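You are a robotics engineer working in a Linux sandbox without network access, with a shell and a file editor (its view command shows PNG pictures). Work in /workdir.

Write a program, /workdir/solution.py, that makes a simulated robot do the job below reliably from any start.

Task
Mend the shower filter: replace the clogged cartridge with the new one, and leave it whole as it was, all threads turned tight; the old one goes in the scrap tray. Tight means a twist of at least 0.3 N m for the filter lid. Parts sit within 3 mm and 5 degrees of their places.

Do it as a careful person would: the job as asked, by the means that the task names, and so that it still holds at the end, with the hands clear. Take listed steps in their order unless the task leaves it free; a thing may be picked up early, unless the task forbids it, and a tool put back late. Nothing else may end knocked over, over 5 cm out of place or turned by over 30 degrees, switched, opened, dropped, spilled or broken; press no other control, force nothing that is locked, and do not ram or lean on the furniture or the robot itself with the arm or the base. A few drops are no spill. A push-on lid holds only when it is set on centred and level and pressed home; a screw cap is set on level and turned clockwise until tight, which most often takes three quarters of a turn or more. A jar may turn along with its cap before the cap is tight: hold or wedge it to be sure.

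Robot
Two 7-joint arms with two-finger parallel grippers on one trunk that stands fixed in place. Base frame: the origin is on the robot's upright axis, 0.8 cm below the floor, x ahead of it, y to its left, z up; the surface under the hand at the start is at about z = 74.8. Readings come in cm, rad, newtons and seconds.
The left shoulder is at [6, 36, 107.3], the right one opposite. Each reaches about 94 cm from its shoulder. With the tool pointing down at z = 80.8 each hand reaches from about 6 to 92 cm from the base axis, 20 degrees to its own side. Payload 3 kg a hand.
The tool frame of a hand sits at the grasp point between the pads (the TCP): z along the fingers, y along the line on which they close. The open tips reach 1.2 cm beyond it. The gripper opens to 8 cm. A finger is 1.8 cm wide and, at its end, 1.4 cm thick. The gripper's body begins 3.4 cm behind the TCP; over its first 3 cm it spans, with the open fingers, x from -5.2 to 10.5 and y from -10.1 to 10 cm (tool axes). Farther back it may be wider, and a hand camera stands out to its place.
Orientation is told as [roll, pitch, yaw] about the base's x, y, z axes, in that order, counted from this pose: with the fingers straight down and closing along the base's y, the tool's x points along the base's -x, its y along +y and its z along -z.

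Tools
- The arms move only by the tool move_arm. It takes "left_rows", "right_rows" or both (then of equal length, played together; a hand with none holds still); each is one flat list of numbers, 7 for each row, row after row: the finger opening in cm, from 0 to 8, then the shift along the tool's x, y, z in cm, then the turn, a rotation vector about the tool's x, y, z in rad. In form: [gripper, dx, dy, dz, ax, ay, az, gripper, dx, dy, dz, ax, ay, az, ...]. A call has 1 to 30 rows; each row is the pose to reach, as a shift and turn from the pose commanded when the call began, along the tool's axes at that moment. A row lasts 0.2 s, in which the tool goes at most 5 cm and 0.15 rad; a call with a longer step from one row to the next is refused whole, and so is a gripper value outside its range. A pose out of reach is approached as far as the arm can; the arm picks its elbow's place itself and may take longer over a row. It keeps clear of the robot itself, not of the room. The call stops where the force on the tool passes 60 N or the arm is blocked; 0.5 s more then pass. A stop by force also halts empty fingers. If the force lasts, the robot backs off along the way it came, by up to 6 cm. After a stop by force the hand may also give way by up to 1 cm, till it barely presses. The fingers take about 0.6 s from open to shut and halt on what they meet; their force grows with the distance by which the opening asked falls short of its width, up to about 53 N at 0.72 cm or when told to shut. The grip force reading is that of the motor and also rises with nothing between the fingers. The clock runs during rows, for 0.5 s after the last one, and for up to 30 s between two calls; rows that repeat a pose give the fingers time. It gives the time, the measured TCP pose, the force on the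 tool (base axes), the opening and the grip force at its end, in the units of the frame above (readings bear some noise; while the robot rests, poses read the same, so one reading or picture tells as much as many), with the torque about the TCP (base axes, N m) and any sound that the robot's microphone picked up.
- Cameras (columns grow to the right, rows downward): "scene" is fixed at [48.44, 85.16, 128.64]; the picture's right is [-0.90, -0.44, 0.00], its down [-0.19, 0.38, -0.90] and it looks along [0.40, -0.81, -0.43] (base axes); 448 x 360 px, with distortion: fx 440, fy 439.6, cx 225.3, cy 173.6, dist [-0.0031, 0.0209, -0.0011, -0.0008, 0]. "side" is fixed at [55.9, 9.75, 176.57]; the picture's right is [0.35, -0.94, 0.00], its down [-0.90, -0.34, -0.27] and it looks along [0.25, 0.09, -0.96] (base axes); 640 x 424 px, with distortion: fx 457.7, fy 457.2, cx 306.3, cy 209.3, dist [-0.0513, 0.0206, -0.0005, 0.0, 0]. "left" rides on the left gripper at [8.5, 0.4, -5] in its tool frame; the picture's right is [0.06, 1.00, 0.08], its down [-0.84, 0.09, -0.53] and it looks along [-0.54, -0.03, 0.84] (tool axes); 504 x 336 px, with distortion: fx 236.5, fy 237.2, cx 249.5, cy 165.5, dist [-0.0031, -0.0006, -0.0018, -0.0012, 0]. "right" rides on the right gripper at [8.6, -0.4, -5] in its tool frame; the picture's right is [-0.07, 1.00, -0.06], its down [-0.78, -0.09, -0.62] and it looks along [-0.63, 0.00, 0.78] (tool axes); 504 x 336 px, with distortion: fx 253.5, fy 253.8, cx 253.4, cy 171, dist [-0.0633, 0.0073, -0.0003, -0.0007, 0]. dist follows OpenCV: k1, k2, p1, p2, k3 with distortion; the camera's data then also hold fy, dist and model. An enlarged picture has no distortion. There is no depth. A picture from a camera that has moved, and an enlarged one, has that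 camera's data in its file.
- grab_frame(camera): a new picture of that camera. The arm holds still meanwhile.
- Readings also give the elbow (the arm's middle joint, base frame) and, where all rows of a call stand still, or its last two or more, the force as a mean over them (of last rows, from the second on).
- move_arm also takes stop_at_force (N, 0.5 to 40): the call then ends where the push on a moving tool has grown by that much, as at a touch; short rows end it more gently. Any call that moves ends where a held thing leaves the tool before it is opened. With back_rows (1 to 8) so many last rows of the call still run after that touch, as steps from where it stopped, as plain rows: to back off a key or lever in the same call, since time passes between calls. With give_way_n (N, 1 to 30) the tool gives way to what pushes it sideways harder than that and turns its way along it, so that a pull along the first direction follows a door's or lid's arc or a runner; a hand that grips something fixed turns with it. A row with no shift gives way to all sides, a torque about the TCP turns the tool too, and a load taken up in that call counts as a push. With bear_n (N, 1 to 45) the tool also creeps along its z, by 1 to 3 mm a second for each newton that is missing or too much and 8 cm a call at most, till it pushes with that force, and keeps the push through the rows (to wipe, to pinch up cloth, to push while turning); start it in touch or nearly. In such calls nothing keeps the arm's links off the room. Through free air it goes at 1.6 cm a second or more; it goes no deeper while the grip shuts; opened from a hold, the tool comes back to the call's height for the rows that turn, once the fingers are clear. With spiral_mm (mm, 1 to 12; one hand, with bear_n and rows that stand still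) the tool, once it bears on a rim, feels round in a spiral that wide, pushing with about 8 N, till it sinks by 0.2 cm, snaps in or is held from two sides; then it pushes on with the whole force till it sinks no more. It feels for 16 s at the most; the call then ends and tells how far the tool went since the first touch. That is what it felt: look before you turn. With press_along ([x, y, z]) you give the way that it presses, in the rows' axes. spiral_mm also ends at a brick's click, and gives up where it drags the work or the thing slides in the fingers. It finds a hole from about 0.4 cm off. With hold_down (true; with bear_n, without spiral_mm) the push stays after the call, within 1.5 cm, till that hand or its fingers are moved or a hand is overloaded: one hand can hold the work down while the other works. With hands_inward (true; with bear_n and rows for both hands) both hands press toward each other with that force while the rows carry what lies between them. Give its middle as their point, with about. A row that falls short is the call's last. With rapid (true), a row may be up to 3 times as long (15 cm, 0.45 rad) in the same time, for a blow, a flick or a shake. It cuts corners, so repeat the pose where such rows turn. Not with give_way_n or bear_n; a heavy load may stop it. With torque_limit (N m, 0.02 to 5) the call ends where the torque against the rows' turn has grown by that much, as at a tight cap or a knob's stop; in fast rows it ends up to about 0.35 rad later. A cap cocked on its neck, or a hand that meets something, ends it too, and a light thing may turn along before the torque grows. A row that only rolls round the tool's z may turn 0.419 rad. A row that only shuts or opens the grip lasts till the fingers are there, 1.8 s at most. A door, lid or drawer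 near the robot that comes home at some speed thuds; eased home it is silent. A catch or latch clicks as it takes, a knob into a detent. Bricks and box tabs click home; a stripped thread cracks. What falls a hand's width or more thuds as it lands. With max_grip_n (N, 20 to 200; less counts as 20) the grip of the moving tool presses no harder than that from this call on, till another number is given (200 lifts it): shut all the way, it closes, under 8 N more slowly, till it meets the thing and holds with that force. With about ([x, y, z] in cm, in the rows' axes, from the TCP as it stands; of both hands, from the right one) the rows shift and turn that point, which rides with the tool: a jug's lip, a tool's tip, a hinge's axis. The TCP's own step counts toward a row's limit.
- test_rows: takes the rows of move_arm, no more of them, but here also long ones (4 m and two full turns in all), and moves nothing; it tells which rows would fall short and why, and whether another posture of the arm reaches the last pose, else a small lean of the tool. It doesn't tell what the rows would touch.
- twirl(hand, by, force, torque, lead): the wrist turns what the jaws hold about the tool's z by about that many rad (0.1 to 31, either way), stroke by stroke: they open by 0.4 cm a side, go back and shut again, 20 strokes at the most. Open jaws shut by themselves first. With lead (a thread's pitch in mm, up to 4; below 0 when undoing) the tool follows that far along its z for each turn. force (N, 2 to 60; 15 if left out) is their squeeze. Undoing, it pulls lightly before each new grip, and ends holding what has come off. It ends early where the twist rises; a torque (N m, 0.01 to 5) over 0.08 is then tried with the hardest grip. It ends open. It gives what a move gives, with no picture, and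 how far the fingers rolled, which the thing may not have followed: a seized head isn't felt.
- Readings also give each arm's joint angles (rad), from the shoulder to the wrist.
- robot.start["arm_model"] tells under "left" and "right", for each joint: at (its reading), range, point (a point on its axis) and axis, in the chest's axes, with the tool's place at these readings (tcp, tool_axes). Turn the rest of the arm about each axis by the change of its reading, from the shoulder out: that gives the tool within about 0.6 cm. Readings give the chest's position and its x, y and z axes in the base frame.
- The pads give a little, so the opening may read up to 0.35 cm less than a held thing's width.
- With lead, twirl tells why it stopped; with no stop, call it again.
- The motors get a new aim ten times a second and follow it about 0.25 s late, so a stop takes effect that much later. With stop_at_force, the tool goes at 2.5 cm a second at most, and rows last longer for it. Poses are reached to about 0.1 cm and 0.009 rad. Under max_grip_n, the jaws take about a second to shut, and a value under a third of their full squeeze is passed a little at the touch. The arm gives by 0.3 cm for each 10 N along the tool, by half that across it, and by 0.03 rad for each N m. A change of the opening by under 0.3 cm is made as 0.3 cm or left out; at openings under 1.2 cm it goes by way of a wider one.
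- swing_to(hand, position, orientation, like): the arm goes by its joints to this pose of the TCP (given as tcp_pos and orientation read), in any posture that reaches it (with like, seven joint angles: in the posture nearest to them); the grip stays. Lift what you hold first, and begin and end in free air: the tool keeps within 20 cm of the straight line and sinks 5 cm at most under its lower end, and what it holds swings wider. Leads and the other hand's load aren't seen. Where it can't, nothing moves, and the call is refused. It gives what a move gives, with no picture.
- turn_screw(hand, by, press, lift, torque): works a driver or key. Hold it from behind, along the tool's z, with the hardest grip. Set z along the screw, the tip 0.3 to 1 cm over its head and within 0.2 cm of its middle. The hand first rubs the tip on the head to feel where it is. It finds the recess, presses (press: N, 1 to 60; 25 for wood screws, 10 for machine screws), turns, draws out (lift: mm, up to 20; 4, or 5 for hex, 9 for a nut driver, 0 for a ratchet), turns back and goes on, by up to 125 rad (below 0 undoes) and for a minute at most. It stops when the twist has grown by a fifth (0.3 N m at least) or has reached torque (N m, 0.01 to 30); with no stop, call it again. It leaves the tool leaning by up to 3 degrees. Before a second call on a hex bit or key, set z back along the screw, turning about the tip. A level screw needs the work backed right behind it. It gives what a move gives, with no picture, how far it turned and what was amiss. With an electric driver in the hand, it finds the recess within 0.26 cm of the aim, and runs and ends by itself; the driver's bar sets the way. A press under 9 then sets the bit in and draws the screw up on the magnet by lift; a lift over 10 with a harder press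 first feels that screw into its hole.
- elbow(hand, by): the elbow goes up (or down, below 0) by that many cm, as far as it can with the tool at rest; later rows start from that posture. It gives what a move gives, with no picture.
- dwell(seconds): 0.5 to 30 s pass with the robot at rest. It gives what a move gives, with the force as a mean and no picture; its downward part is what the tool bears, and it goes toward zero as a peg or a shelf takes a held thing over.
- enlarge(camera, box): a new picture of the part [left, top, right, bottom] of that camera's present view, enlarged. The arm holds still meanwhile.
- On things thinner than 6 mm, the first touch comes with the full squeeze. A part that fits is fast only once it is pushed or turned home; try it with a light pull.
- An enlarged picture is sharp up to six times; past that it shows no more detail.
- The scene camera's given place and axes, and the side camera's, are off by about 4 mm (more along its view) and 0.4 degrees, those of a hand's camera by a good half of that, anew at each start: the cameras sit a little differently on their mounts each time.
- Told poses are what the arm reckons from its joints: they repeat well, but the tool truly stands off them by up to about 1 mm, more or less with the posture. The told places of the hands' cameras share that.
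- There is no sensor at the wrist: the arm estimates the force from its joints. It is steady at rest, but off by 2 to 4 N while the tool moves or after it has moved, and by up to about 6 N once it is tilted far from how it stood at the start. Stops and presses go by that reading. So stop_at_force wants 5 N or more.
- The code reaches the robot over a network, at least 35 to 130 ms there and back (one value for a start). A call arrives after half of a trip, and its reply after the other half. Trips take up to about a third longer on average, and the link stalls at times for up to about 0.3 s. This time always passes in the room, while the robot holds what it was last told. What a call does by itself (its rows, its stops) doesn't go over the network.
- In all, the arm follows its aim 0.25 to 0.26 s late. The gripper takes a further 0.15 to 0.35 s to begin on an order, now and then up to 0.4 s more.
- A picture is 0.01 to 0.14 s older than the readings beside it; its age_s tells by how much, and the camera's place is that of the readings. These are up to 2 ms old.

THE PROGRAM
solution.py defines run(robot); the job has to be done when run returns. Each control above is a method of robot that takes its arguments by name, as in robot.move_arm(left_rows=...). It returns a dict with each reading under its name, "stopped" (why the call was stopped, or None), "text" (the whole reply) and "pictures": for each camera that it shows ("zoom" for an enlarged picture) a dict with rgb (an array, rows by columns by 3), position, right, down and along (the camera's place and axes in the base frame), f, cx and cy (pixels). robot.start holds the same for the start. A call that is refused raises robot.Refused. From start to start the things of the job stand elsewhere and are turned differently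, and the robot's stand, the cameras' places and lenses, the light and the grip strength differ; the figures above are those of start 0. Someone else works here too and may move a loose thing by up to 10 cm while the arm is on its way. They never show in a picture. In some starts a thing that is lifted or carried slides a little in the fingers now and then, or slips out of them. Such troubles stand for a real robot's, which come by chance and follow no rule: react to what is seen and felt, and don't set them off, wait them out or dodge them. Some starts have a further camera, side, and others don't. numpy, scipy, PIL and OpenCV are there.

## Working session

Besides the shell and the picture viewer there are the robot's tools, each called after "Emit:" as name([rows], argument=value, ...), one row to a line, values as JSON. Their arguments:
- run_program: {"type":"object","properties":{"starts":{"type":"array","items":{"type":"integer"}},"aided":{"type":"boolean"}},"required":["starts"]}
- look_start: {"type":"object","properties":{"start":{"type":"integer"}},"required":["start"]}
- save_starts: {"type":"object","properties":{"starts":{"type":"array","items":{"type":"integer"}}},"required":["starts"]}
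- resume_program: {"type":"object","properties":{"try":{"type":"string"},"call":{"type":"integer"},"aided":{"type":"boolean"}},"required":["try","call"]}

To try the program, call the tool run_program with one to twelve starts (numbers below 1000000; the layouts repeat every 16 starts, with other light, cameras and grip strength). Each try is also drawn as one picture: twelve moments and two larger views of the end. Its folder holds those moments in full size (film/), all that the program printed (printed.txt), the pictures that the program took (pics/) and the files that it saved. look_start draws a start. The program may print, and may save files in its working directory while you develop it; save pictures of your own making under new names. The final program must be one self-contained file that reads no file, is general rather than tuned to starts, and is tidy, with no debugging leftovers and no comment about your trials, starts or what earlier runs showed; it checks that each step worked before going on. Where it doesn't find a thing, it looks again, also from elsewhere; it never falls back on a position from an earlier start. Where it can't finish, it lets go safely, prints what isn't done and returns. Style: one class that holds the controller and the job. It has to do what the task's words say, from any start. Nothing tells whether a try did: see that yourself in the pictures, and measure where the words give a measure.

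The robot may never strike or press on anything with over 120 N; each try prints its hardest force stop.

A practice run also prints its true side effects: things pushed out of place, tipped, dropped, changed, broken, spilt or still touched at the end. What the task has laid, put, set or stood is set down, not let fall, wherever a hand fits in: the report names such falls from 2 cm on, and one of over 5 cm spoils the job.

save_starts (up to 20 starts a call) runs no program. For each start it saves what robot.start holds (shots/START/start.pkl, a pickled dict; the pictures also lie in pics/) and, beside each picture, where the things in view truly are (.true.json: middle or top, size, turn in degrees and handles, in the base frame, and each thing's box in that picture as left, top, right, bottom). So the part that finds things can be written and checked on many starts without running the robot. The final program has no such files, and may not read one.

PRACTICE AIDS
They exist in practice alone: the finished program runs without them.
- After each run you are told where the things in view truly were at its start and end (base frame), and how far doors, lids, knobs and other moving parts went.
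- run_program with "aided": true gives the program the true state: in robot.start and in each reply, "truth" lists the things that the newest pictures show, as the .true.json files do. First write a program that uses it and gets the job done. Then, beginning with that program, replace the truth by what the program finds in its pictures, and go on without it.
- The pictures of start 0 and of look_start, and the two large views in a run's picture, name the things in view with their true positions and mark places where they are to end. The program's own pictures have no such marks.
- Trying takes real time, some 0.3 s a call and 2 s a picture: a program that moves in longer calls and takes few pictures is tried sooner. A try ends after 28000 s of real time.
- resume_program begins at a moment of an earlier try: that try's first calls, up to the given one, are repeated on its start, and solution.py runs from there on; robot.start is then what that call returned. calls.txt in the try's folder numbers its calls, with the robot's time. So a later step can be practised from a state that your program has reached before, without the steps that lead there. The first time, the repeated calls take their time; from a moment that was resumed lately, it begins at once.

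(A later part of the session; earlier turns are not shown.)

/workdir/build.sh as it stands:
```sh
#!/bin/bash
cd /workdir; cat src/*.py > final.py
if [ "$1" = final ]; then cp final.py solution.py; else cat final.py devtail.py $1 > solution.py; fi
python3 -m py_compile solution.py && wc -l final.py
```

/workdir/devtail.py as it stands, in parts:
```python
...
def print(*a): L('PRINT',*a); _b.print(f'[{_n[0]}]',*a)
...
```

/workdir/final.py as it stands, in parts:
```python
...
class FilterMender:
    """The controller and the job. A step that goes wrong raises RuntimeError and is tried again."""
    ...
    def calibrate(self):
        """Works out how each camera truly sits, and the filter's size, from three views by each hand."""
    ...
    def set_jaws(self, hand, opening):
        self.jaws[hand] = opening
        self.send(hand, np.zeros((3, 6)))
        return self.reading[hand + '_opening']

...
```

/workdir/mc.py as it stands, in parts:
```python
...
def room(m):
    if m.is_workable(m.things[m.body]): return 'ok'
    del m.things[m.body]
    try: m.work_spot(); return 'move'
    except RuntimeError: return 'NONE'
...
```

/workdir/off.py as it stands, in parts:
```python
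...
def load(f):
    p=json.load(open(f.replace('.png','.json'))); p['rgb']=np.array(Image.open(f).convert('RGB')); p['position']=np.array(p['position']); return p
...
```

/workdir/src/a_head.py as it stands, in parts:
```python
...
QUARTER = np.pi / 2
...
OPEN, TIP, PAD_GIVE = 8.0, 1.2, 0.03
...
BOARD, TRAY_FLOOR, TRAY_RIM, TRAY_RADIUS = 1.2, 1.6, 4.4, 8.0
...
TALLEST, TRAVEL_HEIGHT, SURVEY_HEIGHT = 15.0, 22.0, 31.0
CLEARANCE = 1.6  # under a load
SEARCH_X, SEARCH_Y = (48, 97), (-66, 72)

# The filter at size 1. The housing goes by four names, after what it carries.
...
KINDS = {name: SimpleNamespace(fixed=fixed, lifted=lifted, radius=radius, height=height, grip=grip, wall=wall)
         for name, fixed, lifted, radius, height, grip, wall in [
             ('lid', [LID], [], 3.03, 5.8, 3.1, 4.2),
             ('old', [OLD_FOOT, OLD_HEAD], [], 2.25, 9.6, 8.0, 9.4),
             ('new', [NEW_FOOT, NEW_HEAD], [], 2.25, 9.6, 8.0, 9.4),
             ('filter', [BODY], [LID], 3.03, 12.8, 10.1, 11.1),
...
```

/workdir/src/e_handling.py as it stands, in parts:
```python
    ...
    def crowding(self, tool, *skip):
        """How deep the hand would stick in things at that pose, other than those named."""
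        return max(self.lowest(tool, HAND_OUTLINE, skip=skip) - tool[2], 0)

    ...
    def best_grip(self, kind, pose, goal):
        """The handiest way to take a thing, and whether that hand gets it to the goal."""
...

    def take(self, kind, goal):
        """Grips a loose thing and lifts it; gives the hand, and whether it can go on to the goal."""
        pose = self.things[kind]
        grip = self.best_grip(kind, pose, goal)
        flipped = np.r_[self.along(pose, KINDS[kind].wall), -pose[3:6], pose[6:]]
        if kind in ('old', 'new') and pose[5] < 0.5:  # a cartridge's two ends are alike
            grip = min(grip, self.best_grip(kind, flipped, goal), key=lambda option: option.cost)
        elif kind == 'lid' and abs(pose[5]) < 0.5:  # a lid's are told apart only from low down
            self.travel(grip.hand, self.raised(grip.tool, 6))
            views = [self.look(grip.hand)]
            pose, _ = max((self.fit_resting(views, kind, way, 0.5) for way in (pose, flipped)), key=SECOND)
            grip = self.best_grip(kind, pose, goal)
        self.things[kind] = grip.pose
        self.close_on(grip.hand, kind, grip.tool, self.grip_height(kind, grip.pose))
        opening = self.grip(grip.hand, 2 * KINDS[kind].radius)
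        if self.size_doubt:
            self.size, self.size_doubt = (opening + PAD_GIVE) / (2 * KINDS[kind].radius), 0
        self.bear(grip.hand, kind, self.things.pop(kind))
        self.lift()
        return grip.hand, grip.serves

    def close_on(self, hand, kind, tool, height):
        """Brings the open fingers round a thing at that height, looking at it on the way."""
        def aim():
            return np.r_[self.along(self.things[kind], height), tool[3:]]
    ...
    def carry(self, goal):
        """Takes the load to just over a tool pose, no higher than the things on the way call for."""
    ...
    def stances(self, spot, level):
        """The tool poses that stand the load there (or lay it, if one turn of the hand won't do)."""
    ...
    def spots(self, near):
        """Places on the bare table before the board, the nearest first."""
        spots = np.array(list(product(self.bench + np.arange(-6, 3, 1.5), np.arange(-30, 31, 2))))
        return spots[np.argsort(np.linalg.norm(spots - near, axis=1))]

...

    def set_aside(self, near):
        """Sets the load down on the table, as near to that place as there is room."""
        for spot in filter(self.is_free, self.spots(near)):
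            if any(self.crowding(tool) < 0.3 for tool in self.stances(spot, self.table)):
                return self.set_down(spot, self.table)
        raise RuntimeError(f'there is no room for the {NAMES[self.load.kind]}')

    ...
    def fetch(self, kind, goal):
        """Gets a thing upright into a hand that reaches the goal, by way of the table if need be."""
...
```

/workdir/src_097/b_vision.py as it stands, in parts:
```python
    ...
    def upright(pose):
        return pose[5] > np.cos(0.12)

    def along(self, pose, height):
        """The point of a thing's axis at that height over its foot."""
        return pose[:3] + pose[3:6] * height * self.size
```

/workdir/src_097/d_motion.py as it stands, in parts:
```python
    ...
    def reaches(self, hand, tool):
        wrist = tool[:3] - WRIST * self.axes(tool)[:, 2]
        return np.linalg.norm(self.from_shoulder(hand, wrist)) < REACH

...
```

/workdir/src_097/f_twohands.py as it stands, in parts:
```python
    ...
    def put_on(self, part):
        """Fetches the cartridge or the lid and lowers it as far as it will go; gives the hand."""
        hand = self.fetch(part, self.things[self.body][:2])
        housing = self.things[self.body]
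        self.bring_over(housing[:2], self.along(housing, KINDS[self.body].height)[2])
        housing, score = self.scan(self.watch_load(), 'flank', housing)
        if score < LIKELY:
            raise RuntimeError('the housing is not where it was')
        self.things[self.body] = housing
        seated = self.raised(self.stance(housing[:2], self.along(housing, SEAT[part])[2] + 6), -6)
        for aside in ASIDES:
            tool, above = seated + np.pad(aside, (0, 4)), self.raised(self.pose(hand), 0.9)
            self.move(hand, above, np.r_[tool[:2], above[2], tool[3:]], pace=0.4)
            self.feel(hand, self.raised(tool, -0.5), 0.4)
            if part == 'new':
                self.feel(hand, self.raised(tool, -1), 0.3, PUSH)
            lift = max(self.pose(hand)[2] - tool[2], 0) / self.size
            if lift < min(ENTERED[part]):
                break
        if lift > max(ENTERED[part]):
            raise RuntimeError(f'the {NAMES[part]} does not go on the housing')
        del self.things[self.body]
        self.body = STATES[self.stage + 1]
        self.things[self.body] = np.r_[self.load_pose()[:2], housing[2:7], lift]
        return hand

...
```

View /workdir/v/m571.png

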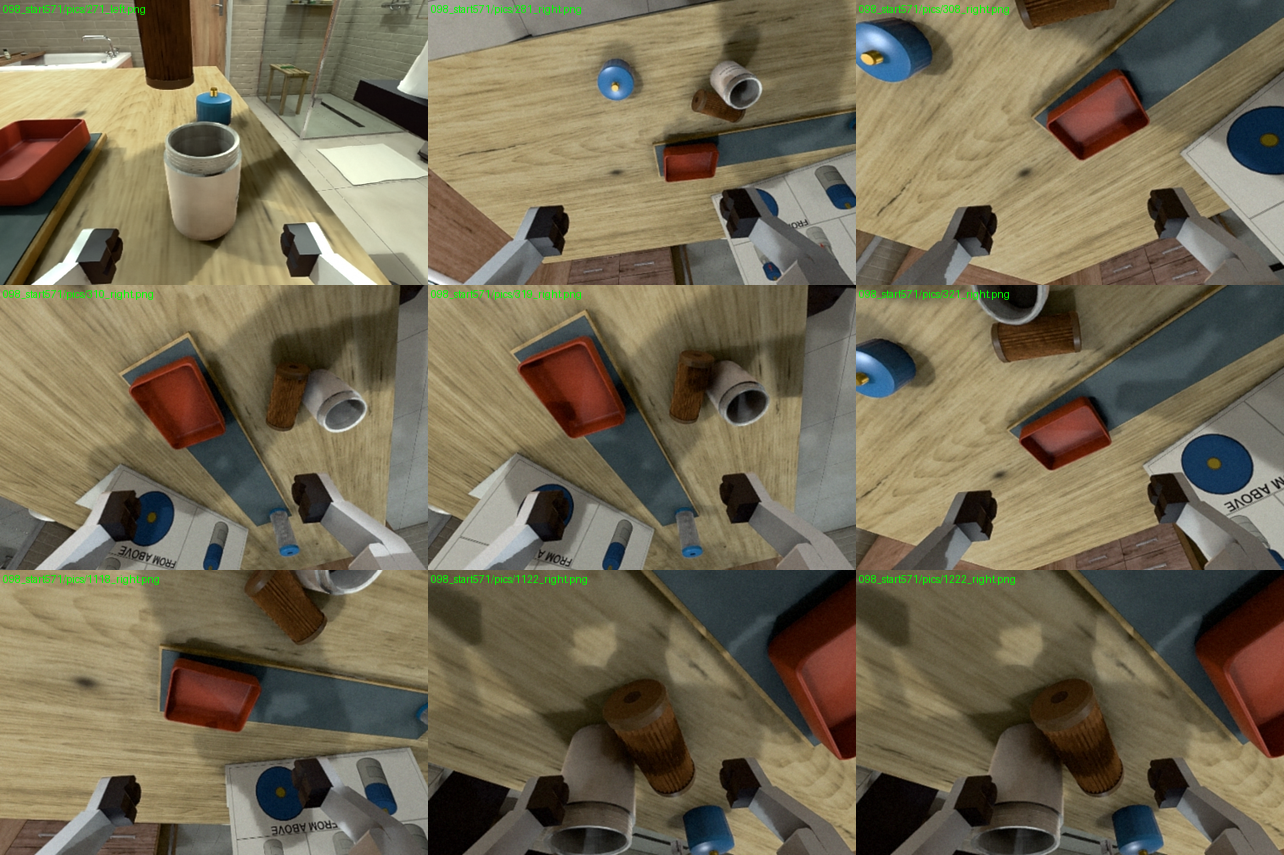

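```bash
cd /workdir && diff -r src src_097 && cp solution.py /workdir/solution_097.py && grep -n -A4 "def upright" src/b_vision.py && cat hook_drop.py && python3 - <<'E'
import re
def sub(f,a,b):
    s=open(f).read(); assert s.count(a)==1,(f,a,s.count(a)); open(f,'w').write(s.replace(a,b))
f='src/e_handling.py'
sub(f,'''    def take(self, kind, goal):
        """Grips a loose thing and lifts it; gives the hand, and whether it can go on to the goal."""
        pose = self.things[kind]
''','''    def plan_grip(self, kind, goal):
        """The best grip on a loose thing, once it is settled which end of a lying one is its head."""
        pose = self.things[kind]
''')
sub(f,'''            grip = self.best_grip(kind, pose, goal)
        self.things[kind] = grip.pose
        self.close_on(''','''            grip = self.best_grip(kind, pose, goal)
        self.things[kind] = grip.pose
        return grip

    def make_room(self, kind, grip):
        """Moves a standing neighbour away if it bars the grip on a fallen thing; tells whether it did."""
        if self.upright(grip.pose) or grip.tool[2] > self.table + TRAY_RIM + 1:
            return False
        for other, pose in self.things.items():
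            if self.upright(pose) and self.crowding(grip.tool, kind) > self.crowding(grip.tool, kind, other) + 1:
                self.take(other, pose[:2])
                self.set_aside(pose[:2], [self.along(grip.pose, KINDS[kind].height / 2)[:2]])
                return True
        return False

    def take(self, kind, goal):
        """Grips a loose thing and lifts it; gives the hand, and whether it can go on to the goal."""
        grip = self.plan_grip(kind, goal)
        if self.make_room(kind, grip):
            grip = self.plan_grip(kind, goal)
        self.close_on(''')
sub(f,'''    def set_aside(self, near):
        """Sets the load down on the table, as near to that place as there is room."""
        for spot in filter(self.is_free, self.spots(near)):
            if any(self.crowding(tool) < 0.3 for tool in self.stances(spot, self.table)):
''','''    def set_aside(self, near, away_from=()):
        """Sets the load down on the table, as near to that place as there is room."""
        for spot in filter(self.is_free, self.spots(near)):
            apart = all(np.linalg.norm(spot - place) > HAND_ROOM for place in away_from)
            if apart and any(self.crowding(tool) < 0.3 for tool in self.stances(spot, self.table)):
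''')
sub('src/a_head.py','''CLEARANCE = 1.6  # under a load
''','''CLEARANCE = 1.6  # under a load
HAND_ROOM = 16.0  # between the middles of two things, for any grip on one of them
''')
sub('src/f_twohands.py','''        hand = self.fetch(part, self.things[self.body][:2])
        housing = self.things[self.body]
''','''        place = self.things[self.body][:2]
        hand = self.fetch(part, place)
        housing = self.things[self.body]
        if np.linalg.norm(housing[:2] - place) > 2:
            raise RuntimeError('the housing has left its work place')
''')
E
cat > hook_571.py <<'E'
def _hook(m):
    m.table=74.0; m.size=1.005; m.size_doubt=0; m.home=np.array([78.4,13.7]); m.bench=78.4-14.5; m.tray=np.array([84.0,-6.3]); m.body='housing'
    m.mounts={'right':np.zeros((2,3)),'left':np.zeros((2,3))}; m.bare=[np.array([63.9,0]),np.array([62.4,-20])]
    a=m.attempt
    m.attempt=lambda step: a(step) if step in (m.discard_old,m.insert_new) else True
E
./build.sh hook_571.py; cat lg.sh
```

```text
174:    def upright(pose):
175-        return pose[5] > np.cos(0.12)
176-
177-    def along(self, pose, height):
178-        """The point of a thing's axis at that height over its foot."""
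def _hook(m):
    rng=np.random.default_rng(int(np.asarray(m.robot.start['pictures']['left']['rgb']).sum())%100000)
    todo=KINDS_TO_DROP.copy(); carry=m.carry
    def c(goal):
        load=m.load
        if load.kind in todo and load.stood and np.linalg.norm((goal-m.pose(load.hand))[:2])>3 and m.mounts:
            todo.remove(load.kind); h=load.hand
            spots=[s for s in m.spots((m.bench,0)) if m.is_free(s) and s[0]>m.bench-2 and s[1]*SIDE[h]>-12]
            s=spots[rng.integers(len(spots))]
            t=np.r_[s,0,m.mid_yaw(h,s)+rng.uniform(-2,2),0,0]; carry(t); t=m.pose(h); t[2]=max(t[2],m.table+DROP_Z[load.kind]); m.move(h,t)
            t[5]=rng.uniform(-1.0,-0.6) if load.kind=='lid' else -0.55
            m.follow(h,[t]); m.load=None; m.set_jaws(h,OPEN); m.set_jaws(h,OPEN)
            raise RuntimeError('TEST DROP '+load.kind)
        return carry(goal)
    m.carry=c
DROP_Z={'lid':9,'old':11,'new':11,'filter':13}
KINDS_TO_DROP=['lid']
1277 final.py
#!/bin/bash
# lg.sh RUN from to : compact log between call numbers
awk -v a=$2 -v b=$3 '{if(match($0,/^ *#[0-9]+/)){s=substr($0,RSTART,RLENGTH); gsub(/[ #]/,"",s); n=s+0} if(n>=a&&n<=b)print}' /workdir/runs/$1*/log.txt | sed -E 's/stopped in row ([0-9]+) \([a-z]+ hand\): the (force|torque).*/STOP\1 \2/; s/, / /g; s/^ +//; s/ 0.00 0.00 1.00 / UP /' | cut -c1-${4:-150}
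```

Emit:
resume_program(try="098_start571", call=239, aided=true)

```text
start 571: the program ran to its end; ended at 3475 s after 1092 calls; force stops 0; side effects: filter housing was pushed out of place; picture: runs/099_start571/film.png
truly, at the start (base frame, cm): new cartridge middle [76.8, 33.8, 80.1], turned 164.0 degrees; filter lid middle [78.4, 13.7, 85.2], turned -12.0 degrees; scrap tray top [84.0, -6.3, 75.6], turned 91.0 degrees; scrap tray middle [84.0, -6.3, 76.8], turned 91.0 degrees
truly, at the end (base frame, cm): new cartridge middle [63.8, 0.2, 79.7], turned 164.0 degrees; filter lid middle [62.6, -20.6, 76.9], turned 180.0 degrees; clogged cartridge middle [69.5, -1.4, 76.3], turned -22.0 degrees; scrap tray top [84.0, -6.3, 75.6], turned 91.0 degrees; shower filter kit board middle [81.6, 12.6, 74.6], turned -84.0 degrees; filter housing middle [63.7, 0.3, 78.1], turned -76.0 degrees; scrap tray middle [84.0, -6.3, 76.8], turned 91.0 degrees
[107] Setback: the right hand has no proper grip.
[220] Setback: the old cartridge is not to be seen.
[322] Setback: the old cartridge is not to be seen.
[374] Setback: the right hand has no proper grip.
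[484] Setback: the old cartridge is not to be seen.
[550] Setback: the old cartridge is not where it was.
[595] Setback: the right hand has no proper grip.
[643] Setback: the right hand has no proper grip.
[749] Setback: the old cartridge is not to be seen.
[854] Setback: the old cartridge is not to be seen.
[922] Setback: the right hand has no proper grip.
[1029] Setback: the old cartridge is not to be seen.
[1092] Not done: putting the old cartridge in the tray.
```

```bash
cd /workdir && cp solution_097.py solution.py && md5sum solution.py && tail -1 runs/099_start571/log.txt && ./lg.sh 099 0 110 190 | grep -v -E "^#[0-9]+ (pic|t[0-9.]+ [lr] n)" | cut -c1-220; ./lg.sh 099 96 108 190
```

```text
d2e80741c7ab7cb17329d1e2a35ef447  solution.py
real 2756 cpu 590
> let_go
> take_stock
> find (clogged,housing) (<>,<>)
cand 1 clogged 0.26 [ 82.7 -10.2  80. ] 51| 0.26 [70.  -5.1 76.9] 90| 0.24 [69.5 -6.  76.9] 90|
cand 1 housing 0.43 [63.7 -0.2 78. ] 0| 0.33 [86.9  2.3 79.7] 50| 0.24 [64.9  0.9 76.9] 90|
cand 1 clogged 0.28 [82.2 -0.5 79.4] 52| 0.27 [71.3  5.4 76.9] 90| 0.26 [70.2  6.3 76.9] 90|
cand 1 housing 0.37 [63.9 -0.  78.1] 0| 0.37 [63.9 -0.  78.1] 0| 0.25 [65.  -1.1 76.9] 90|
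cand 2 clogged 0.14 [64.1 -0.6 79.2] 0| 0.14 [66.  -0.5 76.9] 90| 0.12 [67.  -0.7 76.9] 90|
cand 2 housing 0.33 [64.1 -0.6 78. ] 0| 0.16 [64.7  0.5 78. ] 103| 0.15 [64.9 -0.8 78.5] 83|
cand 2 clogged 0.10 [82.  -2.3 76.9] 90| 0.09 [85.1 -2.5 79.8] 54| 0.09 [84.1  0.2 80.4] 45|
cand 2 housing 0.13 [90.3 -2.8 80.1] 54| 0.13 [90.  -2.1 80.5] 88| 0.13 [90.  -1.1 80.4] 91|
cand 2 clogged 0.11 [79.7 -4.3 80.3] 54| 0.10 [81.8 -0.1 80.4] 53| 0.10 [82.6 -2.2 76.9] 90|
cand 2 housing 0.13 [80.9  3.7 76.9] 90| 0.12 [79.4  3.7 76.9] 90| 0.10 [82.1  3.1 78.5] 90|
cand 2 clogged 0.10 [66.8  1.  76.8] 90| 0.08 [69.8  3.9 79.2] 0| 0.07 [68.7  4.4 76.9] 90|
cand 2 housing 0.12 [70.   5.9 77.3] 13| 0.10 [70.2  0.1 78.3] 90| 0.09 [69.6  7.8 78.1] 90|
= find housing
> find (lid) (<>,<>)
cand 1 lid 0.48 [ 62.1 -20.8  76.9] 0| 0.35 [ 62.4 -20.9  76.7] 147| 0.26 [ 61.5 -20.2  76.6] 147|
cand 1 lid 0.26 [81.2 37.3 78.2] 90| 0.23 [79.1 34.5 77. ] 90| 0.22 [81.9 36.8 77.1] 90|
cand 2 lid 0.37 [ 62.4 -20.9  76.7] 0| 0.32 [ 63.2 -21.   75.6] 152| 0.27 [ 62.  -20.4  75.6] 158|
= find lid
> find (new) (<>,<>)
cand 1 new 0.24 [ 59.9 -20.5  81.1] 11| 0.21 [78.8  2.3 79.9] 50| 0.14 [82.6  6.  76.3] 90|
cand 1 new 0.49 [76.7 34.1 80. ] 0| 0.46 [77.9 34.8 78.9] 0| 0.19 [95.  32.4 78.8] 0|
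cand 2 new 0.39 [76.8 33.9 79.9] 0| 0.08 [77.2 29.4 77.4] 90| 0.07 [78.2 32.7 76.2] 90|
= find new
> find (old) (<>,<>)
cand 1 old 0.34 [79.1 -8.  81.6] 94| 0.30 [79.4 -8.1 81.3] 85| 0.27 [84.  -7.8 76.2] 90|
cand 1 old 0.51 [81.8 -2.5 78.4] 47| 0.29 [75.5 -4.4 79.3] 59| 0.28 [79.7 -0.2 78.5] 57|
cand 2 old 0.17 [81.2 -5.9 79.6] 58| 0.13 [81.2 -2.4 77.5] 90| 0.13 [81.5 -7.2 79.2] 54|
cand 2 old 0.16 [ 83.3 -10.1  77.8] 90| 0.16 [81.3 -5.9 80.5] 65| 0.15 [83.5 -3.8 78.9] 60|
cand 2 old 0.16 [81.1 -5.8 79.6] 57| 0.14 [79.6 -7.4 79.2] 58| 0.13 [81.  -6.2 78. ] 56|
cand 2 old 0.16 [80.7 -5.3 79.6] 50| 0.15 [84.9 -3.9 78.4] 51| 0.12 [79.  -3.5 80.5] 98|
> let_go
> find (old) (<>,<>)
cand 1 old 0.40 [ 83.6 -12.1  79.3] 55| 0.38 [83.2 -8.9 79.1] 53| 0.32 [ 75.1 -10.6  79.6] 61|
cand 1 old 0.11 [85.4 44.  77.4] 90| 0.08 [93.6 31.9 78.8] 0| 0.08 [48.  64.8 76.3] 90|
cand 2 old 0.16 [ 83.6 -10.5  76.2] 90| 0.16 [81.4 -9.  76.3] 90| 0.16 [ 81.5 -12.5  80.4] 91|
cand 2 old 0.19 [ 83.6 -10.6  76.3] 90| 0.17 [ 82.7 -10.1  77.8] 90| 0.14 [83.7 -9.1 78.9] 56|
cand 2 old 0.17 [81.  -6.7 79.6] 66| 0.16 [80.1 -9.8 79.5] 73| 0.16 [80.6 -8.  78.8] 49|
cand 2 old 0.16 [80.7 -9.5 79.7] 81| 0.16 [81.2 -6.1 80.5] 66| 0.15 [ 81.4 -10.1  77.8] 90|
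> let_go
> find (old) (<>,<>)
cand 1 old 0.35 [69.  -1.7 76.3] 90| 0.33 [79.9 -8.8 81.2] 99| 0.32 [80.7 -8.7 79.8] 80|
cand 1 old 0.25 [81.4 -0.8 78.5] 69| 0.24 [68.1  4.4 79.6] 13| 0.23 [80.6 -6.9 79.3] 57|
cand 2 old 0.21 [69.  -1.5 76.2] 90| 0.12 [62.8  0.1 85.4] 14| 0.12 [69.1 -2.3 77.5] 90|
cand 2 old 0.23 [85.  -9.7 78.6] 44| 0.20 [ 83.6 -10.7  76.3] 90| 0.19 [ 82.8 -10.1  77.8] 90|
cand 2 old 0.17 [81.  -5.8 79.4] 56| 0.15 [84.6 -4.  78.7] 52| 0.13 [84.3 -2.5 76.2] 90|
cand 2 old 0.19 [69.2 -1.5 76.2] 90| 0.15 [64.   1.7 85. ] 36| 0.13 [62.8 -0.2 86.4] 12|
= find old
> red_box <>
= red_box [83.62 -6.00]
> red_box <>
= red_box [84.00 -6.25]
= stock housing {'housing': '[64.15 -0.58 73.93 UP 1.00 0.00]' 'lid': '[62.44 -20.90 73.82 0.00 0.00 1.00 1.00 0.00]' 'new': '[76.81 33.91 75.04 0.00 0.00 1.00 1.00 0.00]' 'old': '[88.11 -11
> discard_old
> pull_old
> take old [84.00 -6.25]
= fit_resting old ([90.06 -8.66 75.18 -0.72 0.20 0.66 1.00 0.00],0.35) truth@104 [69.5 -1.4] foot 73.1 tilt 90 yaw -22.0
PRINT Setback: the right hand has no proper grip.
> let_go
> take_stock
#96 pic left
#97 t791.4 l n22 [65.43 3.14 96.03] [0.002 -0.002 0.431] F [-2.3 -0.1 0.1] tw -0.07 o 8.0 
#98 pic left
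cand 2 old 0.19 [69.2 -1.5 76.2] 90| 0.15 [64.   1.7 85. ] 36| 0.13 [62.8 -0.2 86.4] 12|
= find old
> red_box <>
= red_box [83.62 -6.00]
#99 t795.9 l n12 [61.93 31.08 105.06] [-0.004 0.0 0.002] F [-1.2 -0.4 0.7] tw -0.04 o 8.0 
#100 t798.8 r n12 [77.05 -8.59 96.03] [0.0 0.001 0.365] F [-0.5 0.6 -0.6] tw 0.01 o 8.0 
#101 pic right
> red_box <>
= red_box [84.00 -6.25]
= stock housing {'housing': '[64.15 -0.58 73.93 UP 1.00 0.00]' 'lid': '[62.44 -20.90 73.82 0.00 0.00 1.00 1.00 0.00]' 'new': '[76.81 33.91 75.04 0.00 0.00 1.00 1.00 0.00]' 'old': '[88.11 -11
> discard_old
> pull_old
> take old [84.00 -6.25]
#102 t803.1 r n18 [83.02 -8.63 90.57] [-0.002 -0.457 -0.433] F [-1.1 -0.4 -1.3] tw 0.06 o 8.0 
#103 t805.3 r n8 [83.05 -8.78 86.89] [0.002 -0.449 -0.435] F [-0.2 -0.2 0.2] tw -0.07 o 8.0 
#104 pic right
= fit_resting old ([90.06 -8.66 75.18 -0.72 0.20 0.66 1.00 0.00],0.35) truth@104 [69.5 -1.4] foot 73.1 tilt 90 yaw -22.0
#105 t806.2 r n1 [84.33 -7.07 85.17] [0.003 -0.447 -0.436] F [-0.9 -0.7 -0.2] tw 0.01 o 8.0 
#106 t808.8 r n10 [84.21 -6.98 80.41] [0.002 -0.447 -0.436] F [0.2 0.7 -1.6] tw -0.05 o 8.0 
#107 t810.6 r n3 [84.19 -6.98 80.41] [-0.002 -0.452 -0.437] F [0.3 0.7 -1.4] tw -0.07 o 0.0 
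PRINT Setback: the right hand has no proper grip.
> let_go
#108 t812.3 r n3 [84.19 -6.98 80.41] [-0.002 -0.452 -0.437] F [0.3 0.7 -1.4] tw -0.07 o 7.96 
```

```bash
cd /workdir && sed -n 1,125p src/b_vision.py; ls runs/098_start571/pics | grep png | sort -n | head -32 | tr '\n' ' '; cat runs/098_start571/pics/060_right.json
```

```text
    # ---------------------------------------------------------------- matching shapes to pictures

    @staticmethod
    def sample(kind):
        """Outline points and tinted points as (radius, height, angle, view, sort, lifted).

        Angles of -1 and 1 are the limbs as the camera sees them, and 0 faces the camera.
        """
        edges, tints = [], []
        for shape in KINDS[kind].fixed + KINDS[kind].lifted:
            walls, rings, faces = shape
            lifted = shape in KINDS[kind].lifted
            base = SEAT[CARRIES[kind]] if lifted else 0
            for radius, low, high, tint, view in walls:
                heights = np.linspace(low, high, int(np.ceil((high - low) * 1.5)) + 2)[1:-1] + base
                edges += product([radius], heights, [-1, 1], [view], [1], [lifted])
                heights = np.linspace(low, high, 5)[1:-1] + base
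                tints += product([radius], heights, [-0.55, 0, 0.55], [view], [tint], [lifted])
            for radius, height, *views in rings:
                for half, view in enumerate(views):
                    angles = np.linspace(-1, 1, (19 if radius > 1 else 7) + 6 * half)[1::2] + 2 * half
                    edges += product([radius], [height + base], (angles + 2) % 4 - 2, [view], [0], [lifted])
            for radius, height, tint, view in faces:
                tints += product([radius], [height + base], np.arange(-2, 2, 0.5), [view], [tint], [lifted])
        return np.array(edges, np.float32), np.array(tints, np.float32)

    def look(self, hand):
        """Takes a picture and works out its maps of edge directions and of tints."""
        picture = self.robot.grab_frame(camera=hand)['pictures'][hand]
        lens = np.array([[picture['f'], 0, picture['cx']],
                         [0, picture.get('fy', picture['f']), picture['cy']], [0, 0, 1]])
        distortion = np.array(picture.get('dist', [0] * 5), float)
        rgb = cv2.undistort(np.asarray(picture['rgb']), lens, distortion).astype(np.float32)
        edges = []
        level = cv2.GaussianBlur(rgb.mean(2), (0, 0), 8)[..., None] + 25
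        for blur, crest in ((2.2, 1), (0.9, 5)):
            smooth = cv2.GaussianBlur(rgb, (0, 0), blur)
            across, down = (cv2.Sobel(smooth, -1, *way) * blur / 8 / level for way in ((1, 0), (0, 1)))
            power = (across ** 2 + down ** 2).sum(2) + 1e-9
            doubled = np.dstack([(across ** 2 - down ** 2).sum(2), 2 * (across * down).sum(2)])
            power = cv2.dilate(power, np.ones((crest, crest)))
            edges.append(doubled / (power + 0.03 * np.sqrt(power))[..., None])
        shift, turn = self.mounts.get(hand, np.zeros((2, 3))) @ self.axes(self.pose(hand)).T
        place = picture['position'] + shift
        matrix = lens @ Rotation.from_rotvec(turn).apply([picture['right'], picture['down'], picture['along']])
        return SimpleNamespace(rgb=smooth, edges=edges, tints=self.tints(smooth),
                               place=place.astype(np.float32), matrix=matrix.astype(np.float32))

    @staticmethod
    def tints(rgb):
        """How well each pixel goes with each tint."""
        def ramp(value, none, full):
            return np.clip((value - none) / (full - none), 0, 1)

        red, green, blue = cv2.split(rgb)
        cool, ruddy = (blue - red) / (blue + red + 10), (red - green) / (red + green + 10)
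        light = rgb.mean(2) / np.median(rgb.mean(2))
        plain = ramp(cool, 0.22, 0.08) * ramp(ruddy, 0.75, 0.55)
        brown = plain * ramp(light, 0.62, 0.47) * ramp(cool, -0.1, -0.25) * ramp(cool + ruddy, -0.02, -0.1)
        pale = plain * ramp(light, 0.12, 0.25) * ramp(cool, -0.48, -0.32) * ramp(ruddy, 0.26, 0.17)
        return np.dstack([ramp(cool, 0.02, 0.18), brown, pale, plain])

    @staticmethod
    def project(view, points, poses):
        """Pixels, outline directions and visibility of a shape's points, one row for each pose."""
        radius, height, angle, side, sort, lifted = points.T
        axis = poses[:, 3:6] / np.linalg.norm(poses[:, 3:6], axis=1, keepdims=True)
        sight = view.place - poses[:, :3]
        above = (sight * axis).sum(1, keepdims=True)
        front = sight - above * axis
        distance = np.linalg.norm(front, axis=1, keepdims=True) + 1e-6
        front /= distance
        radius = radius * poses[:, 6:7]
        height = (height + lifted * np.maximum(poses[:, 7:8], -0.3)) * poses[:, 6:7]
        limb = np.arccos(np.minimum(radius / distance, 1))
        turn = np.clip(angle, -1, 1) * limb + (angle - np.clip(angle, -1, 1)) * (np.pi - limb)
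        cos, sin = np.cos(turn), np.sin(turn)
        foot, axis, front, flank = ((v @ view.matrix.T).T[:, :, None]
                                    for v in (-sight, axis, front, np.cross(axis, front)))
        ray = foot + height * axis + radius * (cos * front + sin * flank)
        x, y = ray[:2] / np.maximum(ray[2], 0.5)
        tangent = np.where(sort > 0, axis, cos * flank - sin * front)
        rows, columns = view.rgb.shape[:2]
        seen = (side * (above - height) >= 0) & (x > 0) & (y > 0) & (x < columns - 1) & (y < rows - 1)
        return x, y, tangent[0] - x * tangent[2], tangent[1] - y * tangent[2], seen

    def score(self, views, kind, poses, fine):
        """How well each pose agrees with the pictures' edges and tints."""
        poses = np.atleast_2d(poses).astype(np.float32)
        outline, tinted = self.samples[kind]
        wanted, total = tinted[:, 4].astype(int), 0
        for view in views:
            x, y, dx, dy, seen = self.project(view, outline, poses)
            edge = cv2.remap(view.edges[fine], x, y, cv2.INTER_LINEAR)
            along = (edge[..., 0] * (dy * dy - dx * dx) - 2 * edge[..., 1] * dx * dy) / (dx * dx + dy * dy + 1e-9)
            least = (outline[:, 3] == ANY).sum() * (0.8 if fine else 1.2)
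            edges = (along * seen).sum(1) / np.maximum(seen.sum(1), least)
            x, y, _, _, seen = self.project(view, tinted, poses)
            wrong = (1 - cv2.remap(view.tints, x, y, cv2.INTER_LINEAR)[:, np.arange(len(wanted)), wanted]) * seen
            shares = [wrong[:, wanted == tint].sum(1) / np.maximum(seen[:, wanted == tint].sum(1), 8)
                      for tint in set(wanted)]
            total += edges * (0.3 + 0.7 * np.prod(1 - np.square(shares), axis=0))
        return total / len(views)

    def search(self, views, kind, pose, freedoms, effort=1):
        """The shares of the freedoms (a set for each view) that make the pose agree best."""
        count = len(freedoms[0])
        mean, spread = np.zeros(count), np.eye(count)
        for turn in range(18 * effort):
            tries = np.clip(self.random.multivariate_normal(mean, spread, 150 * effort if turn > 1 else 1000), -3, 3)
            merit = sum(self.score([view], kind, pose + tries @ ways, turn >= 5) for view, ways in zip(views, freedoms))
            best = tries[np.argsort(0.002 * (tries ** 2).sum(1) - merit)[:20 * effort]]
            spread = 0.2 * spread + 0.8 * (best - mean).T @ (best - mean) / len(best)
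            mean = best.mean(0)
        return mean, float(np.median(merit)) / len(views)

    def fit(self, views, kind, pose, shifts, turns=(), lift=0.3):
        """The best pose near the given one, and its score; shifts, turns and lift tell how near."""
        freedoms = [np.r_[shift, np.zeros(5)] for shift in shifts]
        for turn in turns:
            sway = np.cross(turn, pose[3:6])
            freedoms.append(np.r_[-sway * KINDS[kind].grip * self.size, sway, 0, 0])
        freedoms += [np.eye(8)[6] * self.size_doubt, np.eye(8)[7] * lift * (kind in CARRIES)]
        freedoms = np.array([way for way in freedoms if way.any()])
        pose = np.r_[pose[:6], self.size, pose[7]]
000_left.png 000_right.png 000_scene.png 000_side.png 006_right.png 007_left.png 011_left.png 014_left.png 017_left.png 020_left.png 024_right.png 036_left.png 039_left.png 043_left.png 046_left.png 052_left.png 053_left.png 060_right.png 064_right.png 068_right.png 073_left.png 077_left.png 081_left.png 088_left.png 214_right.png 218_left.png 220_left.png 224_right.png 230_right.png 231_right.png 240_left.png 266_right.png {"position": [71.56, -5.11, 95.6], "right": [-0.5961, -0.7995, 0.073], "down": [-0.62, 0.5163, 0.5908], "along": [-0.51, 0.307, -0.8035], "f": 231.1, "cx": 258.5, "cy": 157.9, "fy": 230.5, "dist": [-0.0215, 0.0029, -0.0008, -0.0002, 0], "model": "radial", "age_s": 0.041}
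```

```bash
cd /workdir && cat src/*.py > final.py && cat > cal571.py <<'E'
import json, numpy as np, final as S
from PIL import Image
names='060_right 064_right 068_right 073_left 077_left 081_left'.split()
class R:
    start={}
    def grab_frame(s,camera):
        n='runs/098_start571/pics/'+names.pop(0); assert camera in n
        p=json.load(open(n+'.json')); p={k:(np.array(v) if isinstance(v,list) else v) for k,v in p.items()}; p['rgb']=np.array(Image.open(n+'.png').convert('RGB'))
        return {'pictures':{camera:p}}
m=S.FilterMender(R()); T={}
m.travel=lambda h,t:T.__setitem__(h,t); m.pose=lambda h:T[h]
m.table=74.0; m.size=1.005; m.size_doubt=0; m.things['filter']=np.array([63.9,0,74.0,0,0,1,1.005,0.05])
m.calibrate(); print({h:v.round(4).tolist() for h,v in m.mounts.items()}, m.size, m.things['filter'])
open('hook_571.py','w').write(f'''ATTEMPTS=2
def _hook(m):
    m.table=74.0; m.size={m.size}; m.size_doubt=0; m.home=np.array([78.4,13.7]); m.bench=78.4-14.5; m.tray=np.array([84.0,-6.3]); m.body='housing'
    m.mounts={{h:np.array(v) for h,v in { {h:v.round(4).tolist() for h,v in m.mounts.items()} }.items()}}; m.bare=[np.array([63.9,0]),np.array([62.4,-20])]
    a=m.attempt
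    m.attempt=lambda step: a(step) if step==m.discard_old else True
''')
E
python3 cal571.py && ./build.sh hook_571.py
```

```text
{'right': [[-0.3498, 0.2277, 0.2926], [0.0033, -0.0026, 0.0009]], 'left': [[-0.1719, -0.136, 0.2203], [0.0021, -0.0025, -0.0014]]} 1.0118103873812285 [ 6.40369426e+01 -2.21828248e-01  7.38982508e+01  0.00000000e+00
  0.00000000e+00  1.00000000e+00  1.01181039e+00  4.67630420e-02]
1277 final.py
```

Emit:
resume_program(try="098_start571", call=239)

```text
start 571: the program ran to its end; ended at 773 s after 100 calls; force stops 0; side effects: filter housing was pushed out of place; picture: runs/100_start571/film.png
truly, at the start (base frame, cm): new cartridge middle [76.8, 33.8, 80.1], turned 164.0 degrees; filter lid middle [78.4, 13.7, 85.2], turned -12.0 degrees; scrap tray top [84.0, -6.3, 75.6], turned 91.0 degrees; scrap tray middle [84.0, -6.3, 76.8], turned 91.0 degrees
truly, at the end (base frame, cm): new cartridge middle [76.8, 33.8, 80.1], turned 164.0 degrees; filter lid middle [62.6, -20.6, 76.9], turned 180.0 degrees; clogged cartridge middle [67.2, -5.1, 76.3], turned -44.0 degrees; scrap tray top [84.0, -6.3, 75.6], turned 91.0 degrees; filter housing middle [58.0, 10.0, 78.1], turned -78.0 degrees; shower filter kit board middle [81.6, 12.6, 74.6], turned -84.0 degrees; scrap tray middle [84.0, -6.3, 76.8], turned 91.0 degrees
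[57] Setback: the housing has slipped out.
[98] Setback: the old cartridge has slipped out.
[100] Not done: putting the old cartridge in the tray.
```

```bash
cd /workdir && cp solution_097.py solution.py && tail -1 runs/100_start571/log.txt && ./lg.sh 100 20 400 190 | grep -v -E "^#[0-9]+ (pic|t[0-9.]+ [lr] n)" | grep -v -E "cand . (clogged|housing|lid|new)" | cut -c1-170 | head -70
```

```text
real 243 cpu 52
= find lid
> find (new) (<>,<>)
= find new
> find (old) (<>,<>)
cand 1 old 0.36 [79.7 -7.8 81.2] 93| 0.31 [77.6 -8.3 80.9] 93| 0.30 [80.  -7.8 80.9] 86|
cand 1 old 0.29 [76.2 -5.1 78.8] 56| 0.26 [68.7  2.5 77.9] 7| 0.26 [78.9  0.  79.3] 55|
cand 2 old 0.24 [ 83.1 -10.3  77.3] 79| 0.17 [81.4 -6.1 79.9] 64| 0.13 [80.8 -7.4 79.1] 51|
cand 2 old 0.18 [80.5 -5.3 79.9] 51| 0.14 [81.5 -2.9 78.4] 65| 0.14 [80.7 -7.2 79.3] 56|
cand 2 old 0.30 [69.4 -1.5 76.1] 90| 0.13 [63.  -0.7 86.8] 13| 0.13 [63.4 -0.3 84.9] 12|
cand 2 old 0.16 [82.6 -2.4 77.5] 90| 0.14 [82.6 -2.4 77.8] 90| 0.14 [81.1 -5.4 77.9] 62|
= find old
> red_box <>
= red_box [83.75 -6.00]
> red_box <>
= red_box [84.12 -6.00]
= stock housing {'housing': '[64.08 -0.18 74.11 UP 1.01 0.00]' 'lid': '[62.47 -20.68 73.92 0.00 0.00 1.00 1.01 0.00]' 'new': '[76.82 33.80 75.07 0.00 0.00 1.00 1.01 0.00]
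> discard_old
> pull_old
> take old [84.12 -6.00]
> take housing [64.08 -0.18]
= fit_resting housing ([64.05 -0.19 73.94 UP 1.01 0.00],0.53) 
= fit_resting housing ([64.08 -0.19 73.91 UP 1.01 0.00],0.49) 
> lift
= fit housing ([64.09 -0.23 80.24 UP 1.01 0.00],0.50) 
= fit housing ([64.12 -0.22 80.24 -0.00 -0.00 1.00 1.01 0.00],0.52) 
> set_down [57.90 10.00] 74.00
PRINT Setback: the housing has slipped out.
> let_go
> take_stock
> find (clogged,housing) (<>,<>)
= fit flank ([60.35 7.80 73.81 -0.23 0.16 0.96 1.01 1.03],0.64) 
= fit flank ([57.92 9.99 74.36 UP 1.01 1.03],0.56) 
= find housing
> find (lid) (<>,<>)
= find lid
> find (new) (<>,<>)
= find new
> find (old) (<>,<>)
cand 1 old 0.33 [79.8 -7.7 81.1] 94| 0.32 [77.6 -8.2 80.9] 92| 0.29 [80.  -7.7 80.9] 86|
cand 1 old 0.51 [81.9 -2.7 78.3] 47| 0.38 [69.4 -1.4 76.3] 90| 0.32 [55.9 11.8 83.5] 11|
cand 2 old 0.18 [81.1 -5.7 79.9] 58| 0.15 [80.7 -7.3 79.6] 53| 0.15 [83.9 -4.5 79.7] 53|
cand 2 old 0.38 [69.3 -1.5 76.1] 90| 0.25 [69.1 -2.1 76.1] 90| 0.16 [67.9 -5.  79.3] 13|
= find old
> red_box <>
= red_box [83.88 -6.00]
> red_box <>
= red_box [84.12 -6.00]
= stock housing {'housing': '[58.01 9.94 73.82 UP 1.01 0.00]' 'lid': '[62.48 -20.69 73.84 0.00 0.00 1.00 1.01 0.00]' 'new': '[76.81 33.81 75.09 0.00 0.00 1.00 1.01 0.00]'
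> discard_old
> pull_old
> take old [84.12 -6.00]
= fit_resting old ([71.17 3.11 76.17 -0.37 -0.93 0.00 1.01 0.00],0.41) 
> lift
= fit old ([70.98 2.79 79.10 -0.36 -0.93 0.00 1.01 0.00],0.27) 
= fit old ([71.00 2.96 78.26 -0.36 -0.93 0.08 1.01 0.00],0.35) 
> set_down [59.40 -12.00] 74.00
PRINT Setback: the old cartridge has slipped out.
> let_go
PRINT Not done: putting the old cartridge in the tray.
real 243 cpu 52
```

```bash
cd /workdir && sed -e 's/ATTEMPTS=2/ATTEMPTS=6/' -e '/m.attempt=lambda/d' hook_571.py > hook_571b.py && cat >> hook_571b.py <<'E'
    m.attempt=lambda step: a(step) if step in (m.discard_old,m.insert_new) else True
    todo=['new']; over=m.bring_over
    def b(spot,level):
        if m.load.kind in todo and m.stage==2:
            todo.clear(); h=m.load.hand; p=m.things[m.body]
            m.carry(np.r_[p[0]+7.5,p[1]+5,0,QUARTER,0,0]); m.carry(np.r_[p[0]+7.5,p[1]+5,0,QUARTER,0,-1.0])
            m.load=None; m.set_jaws(h,OPEN); m.set_jaws(h,OPEN)
            raise RuntimeError('TEST LAY')
        return over(spot,level)
    m.bring_over=b
E
./build.sh hook_571b.py
```

```text
1277 final.py
```

Emit:
resume_program(try="098_start571", call=239)

```text
start 571: the program crashed; ended at 828 s after 141 calls; force stops 0; side effects: filter housing was pushed out of place; filter new is still touched; picture: runs/101_start571/film.png
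truly, at the start (base frame, cm): new cartridge middle [76.8, 33.8, 80.1], turned 164.0 degrees; filter lid middle [78.4, 13.7, 85.2], turned -12.0 degrees; scrap tray top [84.0, -6.3, 75.6], turned 91.0 degrees; scrap tray middle [84.0, -6.3, 76.8], turned 91.0 degrees
truly, at the end (base frame, cm): new cartridge middle [65.5, 15.0, 81.7], turned -104.0 degrees; filter lid middle [62.6, -20.6, 76.9], turned 180.0 degrees; clogged cartridge middle [84.2, -6.0, 80.5], turned -104.0 degrees; scrap tray top [84.0, -6.2, 75.6], turned 91.0 degrees; filter housing middle [58.0, 10.1, 78.1], turned -81.0 degrees; shower filter kit board middle [81.6, 12.6, 74.6], turned -84.0 degrees; scrap tray middle [84.0, -6.2, 76.8], turned 91.0 degrees; filter leaflet middle [103.2, 25.3, 87.3], turned -69.0 degrees
Traceback (most recent call last):
  File "solution.py", line 1339, in run
    try: m.mend()
         ~~~~~~^^
  File "solution.py", line 1266, in mend
    if stuck or not self.attempt(step):
                    ~~~~~~~~~~~~^^^^^^
  File "solution.py", line 1347, in <lambda>
    m.attempt=lambda step: a(step) if step in (m.discard_old,m.insert_new) else True
                           ~^^^^^^
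  File "solution.py", line 1251, in attempt
    step()
    ~~~~^^
  File "solution.py", line 1322, in g
    try: r=f(self,*a,**k)
           ~^^^^^^^^^^^^^
  File "solution.py", line 1222, in insert_new
    self.put_on('new')
    ~~~~~~~~~~~^^^^^^^
  File "solution.py", line 1322, in g
    try: r=f(self,*a,**k)
           ~^^^^^^^^^^^^^
  File "solution.py", line 1115, in put_on
    self.bring_over(housing[:2], self.along(housing, KINDS[self.body].height)[2])
    ~~~~~~~~~~~~~~~^^^^^^^^^^^^^^^^^^^^^^^^^^^^^^^^^^^^^^^^^^^^^^^^^^^^^^^^^^^^^^
  File "solution.py", line 1352, in b
    m.carry(np.r_[p[0]+7.5,p[1]+5,0,QUARTER,0,0]); m.carry(np.r_[p[0]+7.5,p[1]+5,0,QUARTER,0,-1.0])
                                                   ~~~~~~~^^^^^^^^^^^^^^^^^^^^^^^^^^^^^^^^^^^^^^^^^
  File "solution.py", line 809, in carry
    path[1:-1] = [self.within_reach(self.load.hand, tool) for tool in path[1:-1]]
                  ~~~~~~~~~~~~~~~~~^^^^^^^^^^^^^^^^^^^^^^
  File "solution.py", line 604, in within_reach
    return next(tool - k * back for k in range(200) if self.reaches(hand, tool - k * back))
StopIteration
```

```bash
cd /workdir && cp solution_097.py solution.py && tail -1 runs/101_start571/log.txt && ./lg.sh 101 20 900 190 | grep -E "^(> (take |set_down|put_on|press|insert)|PRINT|= stock)" | cut -c1-190 | head -70
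```

```text
real 315 cpu 58
= stock housing {'housing': '[64.06 -0.17 73.99 UP 1.01 0.00]' 'lid': '[62.45 -20.66 73.85 0.00 0.00 1.00 1.01 0.00]' 'new': '[76.82 33.79 75.09 0.00 0.00 1.00 1.01 0.00]' 'old': '[67.56 -5.
> take old [84.12 -6.00]
> take housing [64.06 -0.17]
> set_down [57.90 10.00] 74.00
> set_down [59.40 -12.00] 74.00
= stock housing {'housing': '[58.00 10.08 73.82 UP 1.01 0.00]' 'lid': '[62.49 -20.68 73.86 0.00 0.00 1.00 1.01 0.00]' 'new': '[76.81 33.80 75.10 0.00 0.00 1.00 1.01 0.00]' 'old': '[59.87 -13
> take old [84.12 -6.00]
> set_down [84.12 -6.00] 75.60
> insert_new
> put_on new
> take new [58.00 10.08]
```

```bash
cd /workdir && python3 - <<'E'
f='src/d_motion.py'; s=open(f).read()
a="return next(tool - k * back for k in range(200) if self.reaches(hand, tool - k * back))"
assert s.count(a)==1
open(f,'w').write(s.replace(a,"return next((tool - k * back for k in range(200) if self.reaches(hand, tool - k * back)), tool)"))
E
grep -n "next(" src/*.py; sed -i 's/p\[1\]+5,0,QUARTER/p[1]+5,85,QUARTER/g' hook_571b.py && ./build.sh hook_571b.py
```

```text
src/d_motion.py:131:        return next((tool - k * back for k in range(200) if self.reaches(hand, tool - k * back)), tool)
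1277 final.py
```

Emit:
resume_program(try="098_start571", call=239)

```text
start 571: the program ran to its end; ended at 1365 s after 365 calls; force stops 0; side effects: filter housing was pushed out of place; picture: runs/102_start571/film.png
truly, at the start (base frame, cm): new cartridge middle [76.8, 33.8, 80.1], turned 164.0 degrees; filter lid middle [78.4, 13.7, 85.2], turned -12.0 degrees; scrap tray top [84.0, -6.3, 75.6], turned 91.0 degrees; scrap tray middle [84.0, -6.3, 76.8], turned 91.0 degrees
truly, at the end (base frame, cm): new cartridge middle [57.6, 10.3, 79.7], turned 60.0 degrees; filter lid middle [62.6, -20.6, 76.9], turned 180.0 degrees; clogged cartridge middle [84.3, -6.1, 80.5], turned 148.0 degrees; scrap tray top [84.0, -6.3, 75.6], turned 91.0 degrees; filter housing middle [57.5, 10.4, 78.1], turned -75.0 degrees; shower filter kit board middle [81.6, 12.6, 74.6], turned -84.0 degrees; scrap tray middle [84.0, -6.3, 76.8], turned 91.0 degrees
[74] Setback: the old cartridge has slipped out.
[113] Setback: the old cartridge has slipped out.
[200] Setback: the old cartridge has slipped out.
[263] Setback: TEST LAY.
[365] The filter is mended.
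```

```bash
cd /workdir && cp solution_097.py solution.py && tail -1 runs/102_start571/log.txt && ./lg.sh 102 20 900 260 | grep -E "^(> (take |set_down|put_on|press|insert)|PRINT|= stock|= press)" | sed -E "s/'lid': '[^']*'//" | cut -c1-190 | head -70
```

```text
real 844 cpu 159
= stock housing {'housing': '[64.05 -0.19 74.07 UP 1.01 0.00]'  'new': '[76.83 33.79 75.10 0.00 0.00 1.00 1.01 0.00]' 'old': '[67.56 -5.98 76.13 0.38 0.93 0.00 1.01 0.00]'} [84.12 -6.00] {}
> take old [84.12 -6.00]
> take housing [64.05 -0.19]
> set_down [57.90 10.00] 74.00
> set_down [59.40 -12.00] 74.00
PRINT Setback: the old cartridge has slipped out.
= stock housing {'housing': '[57.95 10.08 73.82 UP 1.01 0.00]'  'new': '[76.84 33.80 75.11 0.00 0.00 1.00 1.01 0.00]' 'old': '[65.07 -5.68 76.18 0.45 0.90 0.00 1.01 0.00]'} [84.12 -6.00] {}
> take old [84.12 -6.00]
PRINT Setback: the old cartridge has slipped out.
= stock housing {'housing': '[57.94 10.07 73.82 UP 1.01 0.00]'  'new': '[76.82 33.79 75.11 0.00 0.00 1.00 1.01 0.00]' 'old': '[65.52 -5.92 76.10 0.41 0.91 0.00 1.01 0.00]'} [84.12 -5.88] {}
> take old [84.12 -5.88]
> set_down [59.40 -12.00] 74.00
= stock housing {'housing': '[57.93 10.07 73.82 UP 1.01 0.00]'  'new': '[76.82 33.78 75.12 0.00 0.00 1.00 1.01 0.00]' 'old': '[59.29 -12.23 73.90 0.00 0.00 1.00 1.01 0.00]'} [84.12 -6.00] {}
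> take old [84.12 -5.88]
PRINT Setback: the old cartridge has slipped out.
= stock housing {'housing': '[57.93 10.08 73.82 UP 1.01 0.00]'  'new': '[76.81 33.80 75.06 0.00 0.00 1.00 1.01 0.00]' 'old': '[58.38 -10.38 73.89 0.00 0.00 1.00 1.01 0.00]'} [84.12 -6.00] {}
> take old [84.12 -6.00]
> set_down [84.12 -6.00] 75.60
> insert_new
> put_on new
> take new [57.93 10.08]
PRINT Setback: TEST LAY.
= stock housing {'housing': '[57.94 10.08 73.83 UP 1.01 0.00]'  'new': '[65.51 9.06 76.10 -0.01 1.00 0.00 1.01 0.00]'} [84.12 -6.00] {}
> insert_new
> put_on new
> take new [57.94 10.08]
> set_down [62.40 18.00] 74.00
= stock housing {'housing': '[57.95 10.08 73.82 UP 1.01 0.00]'  'new': '[62.31 17.99 73.86 0.00 0.00 1.00 1.01 0.00]'} [84.12 -6.00] {}
> take new [57.94 10.08]
> press_home
= press_home True
PRINT The filter is mended.
```

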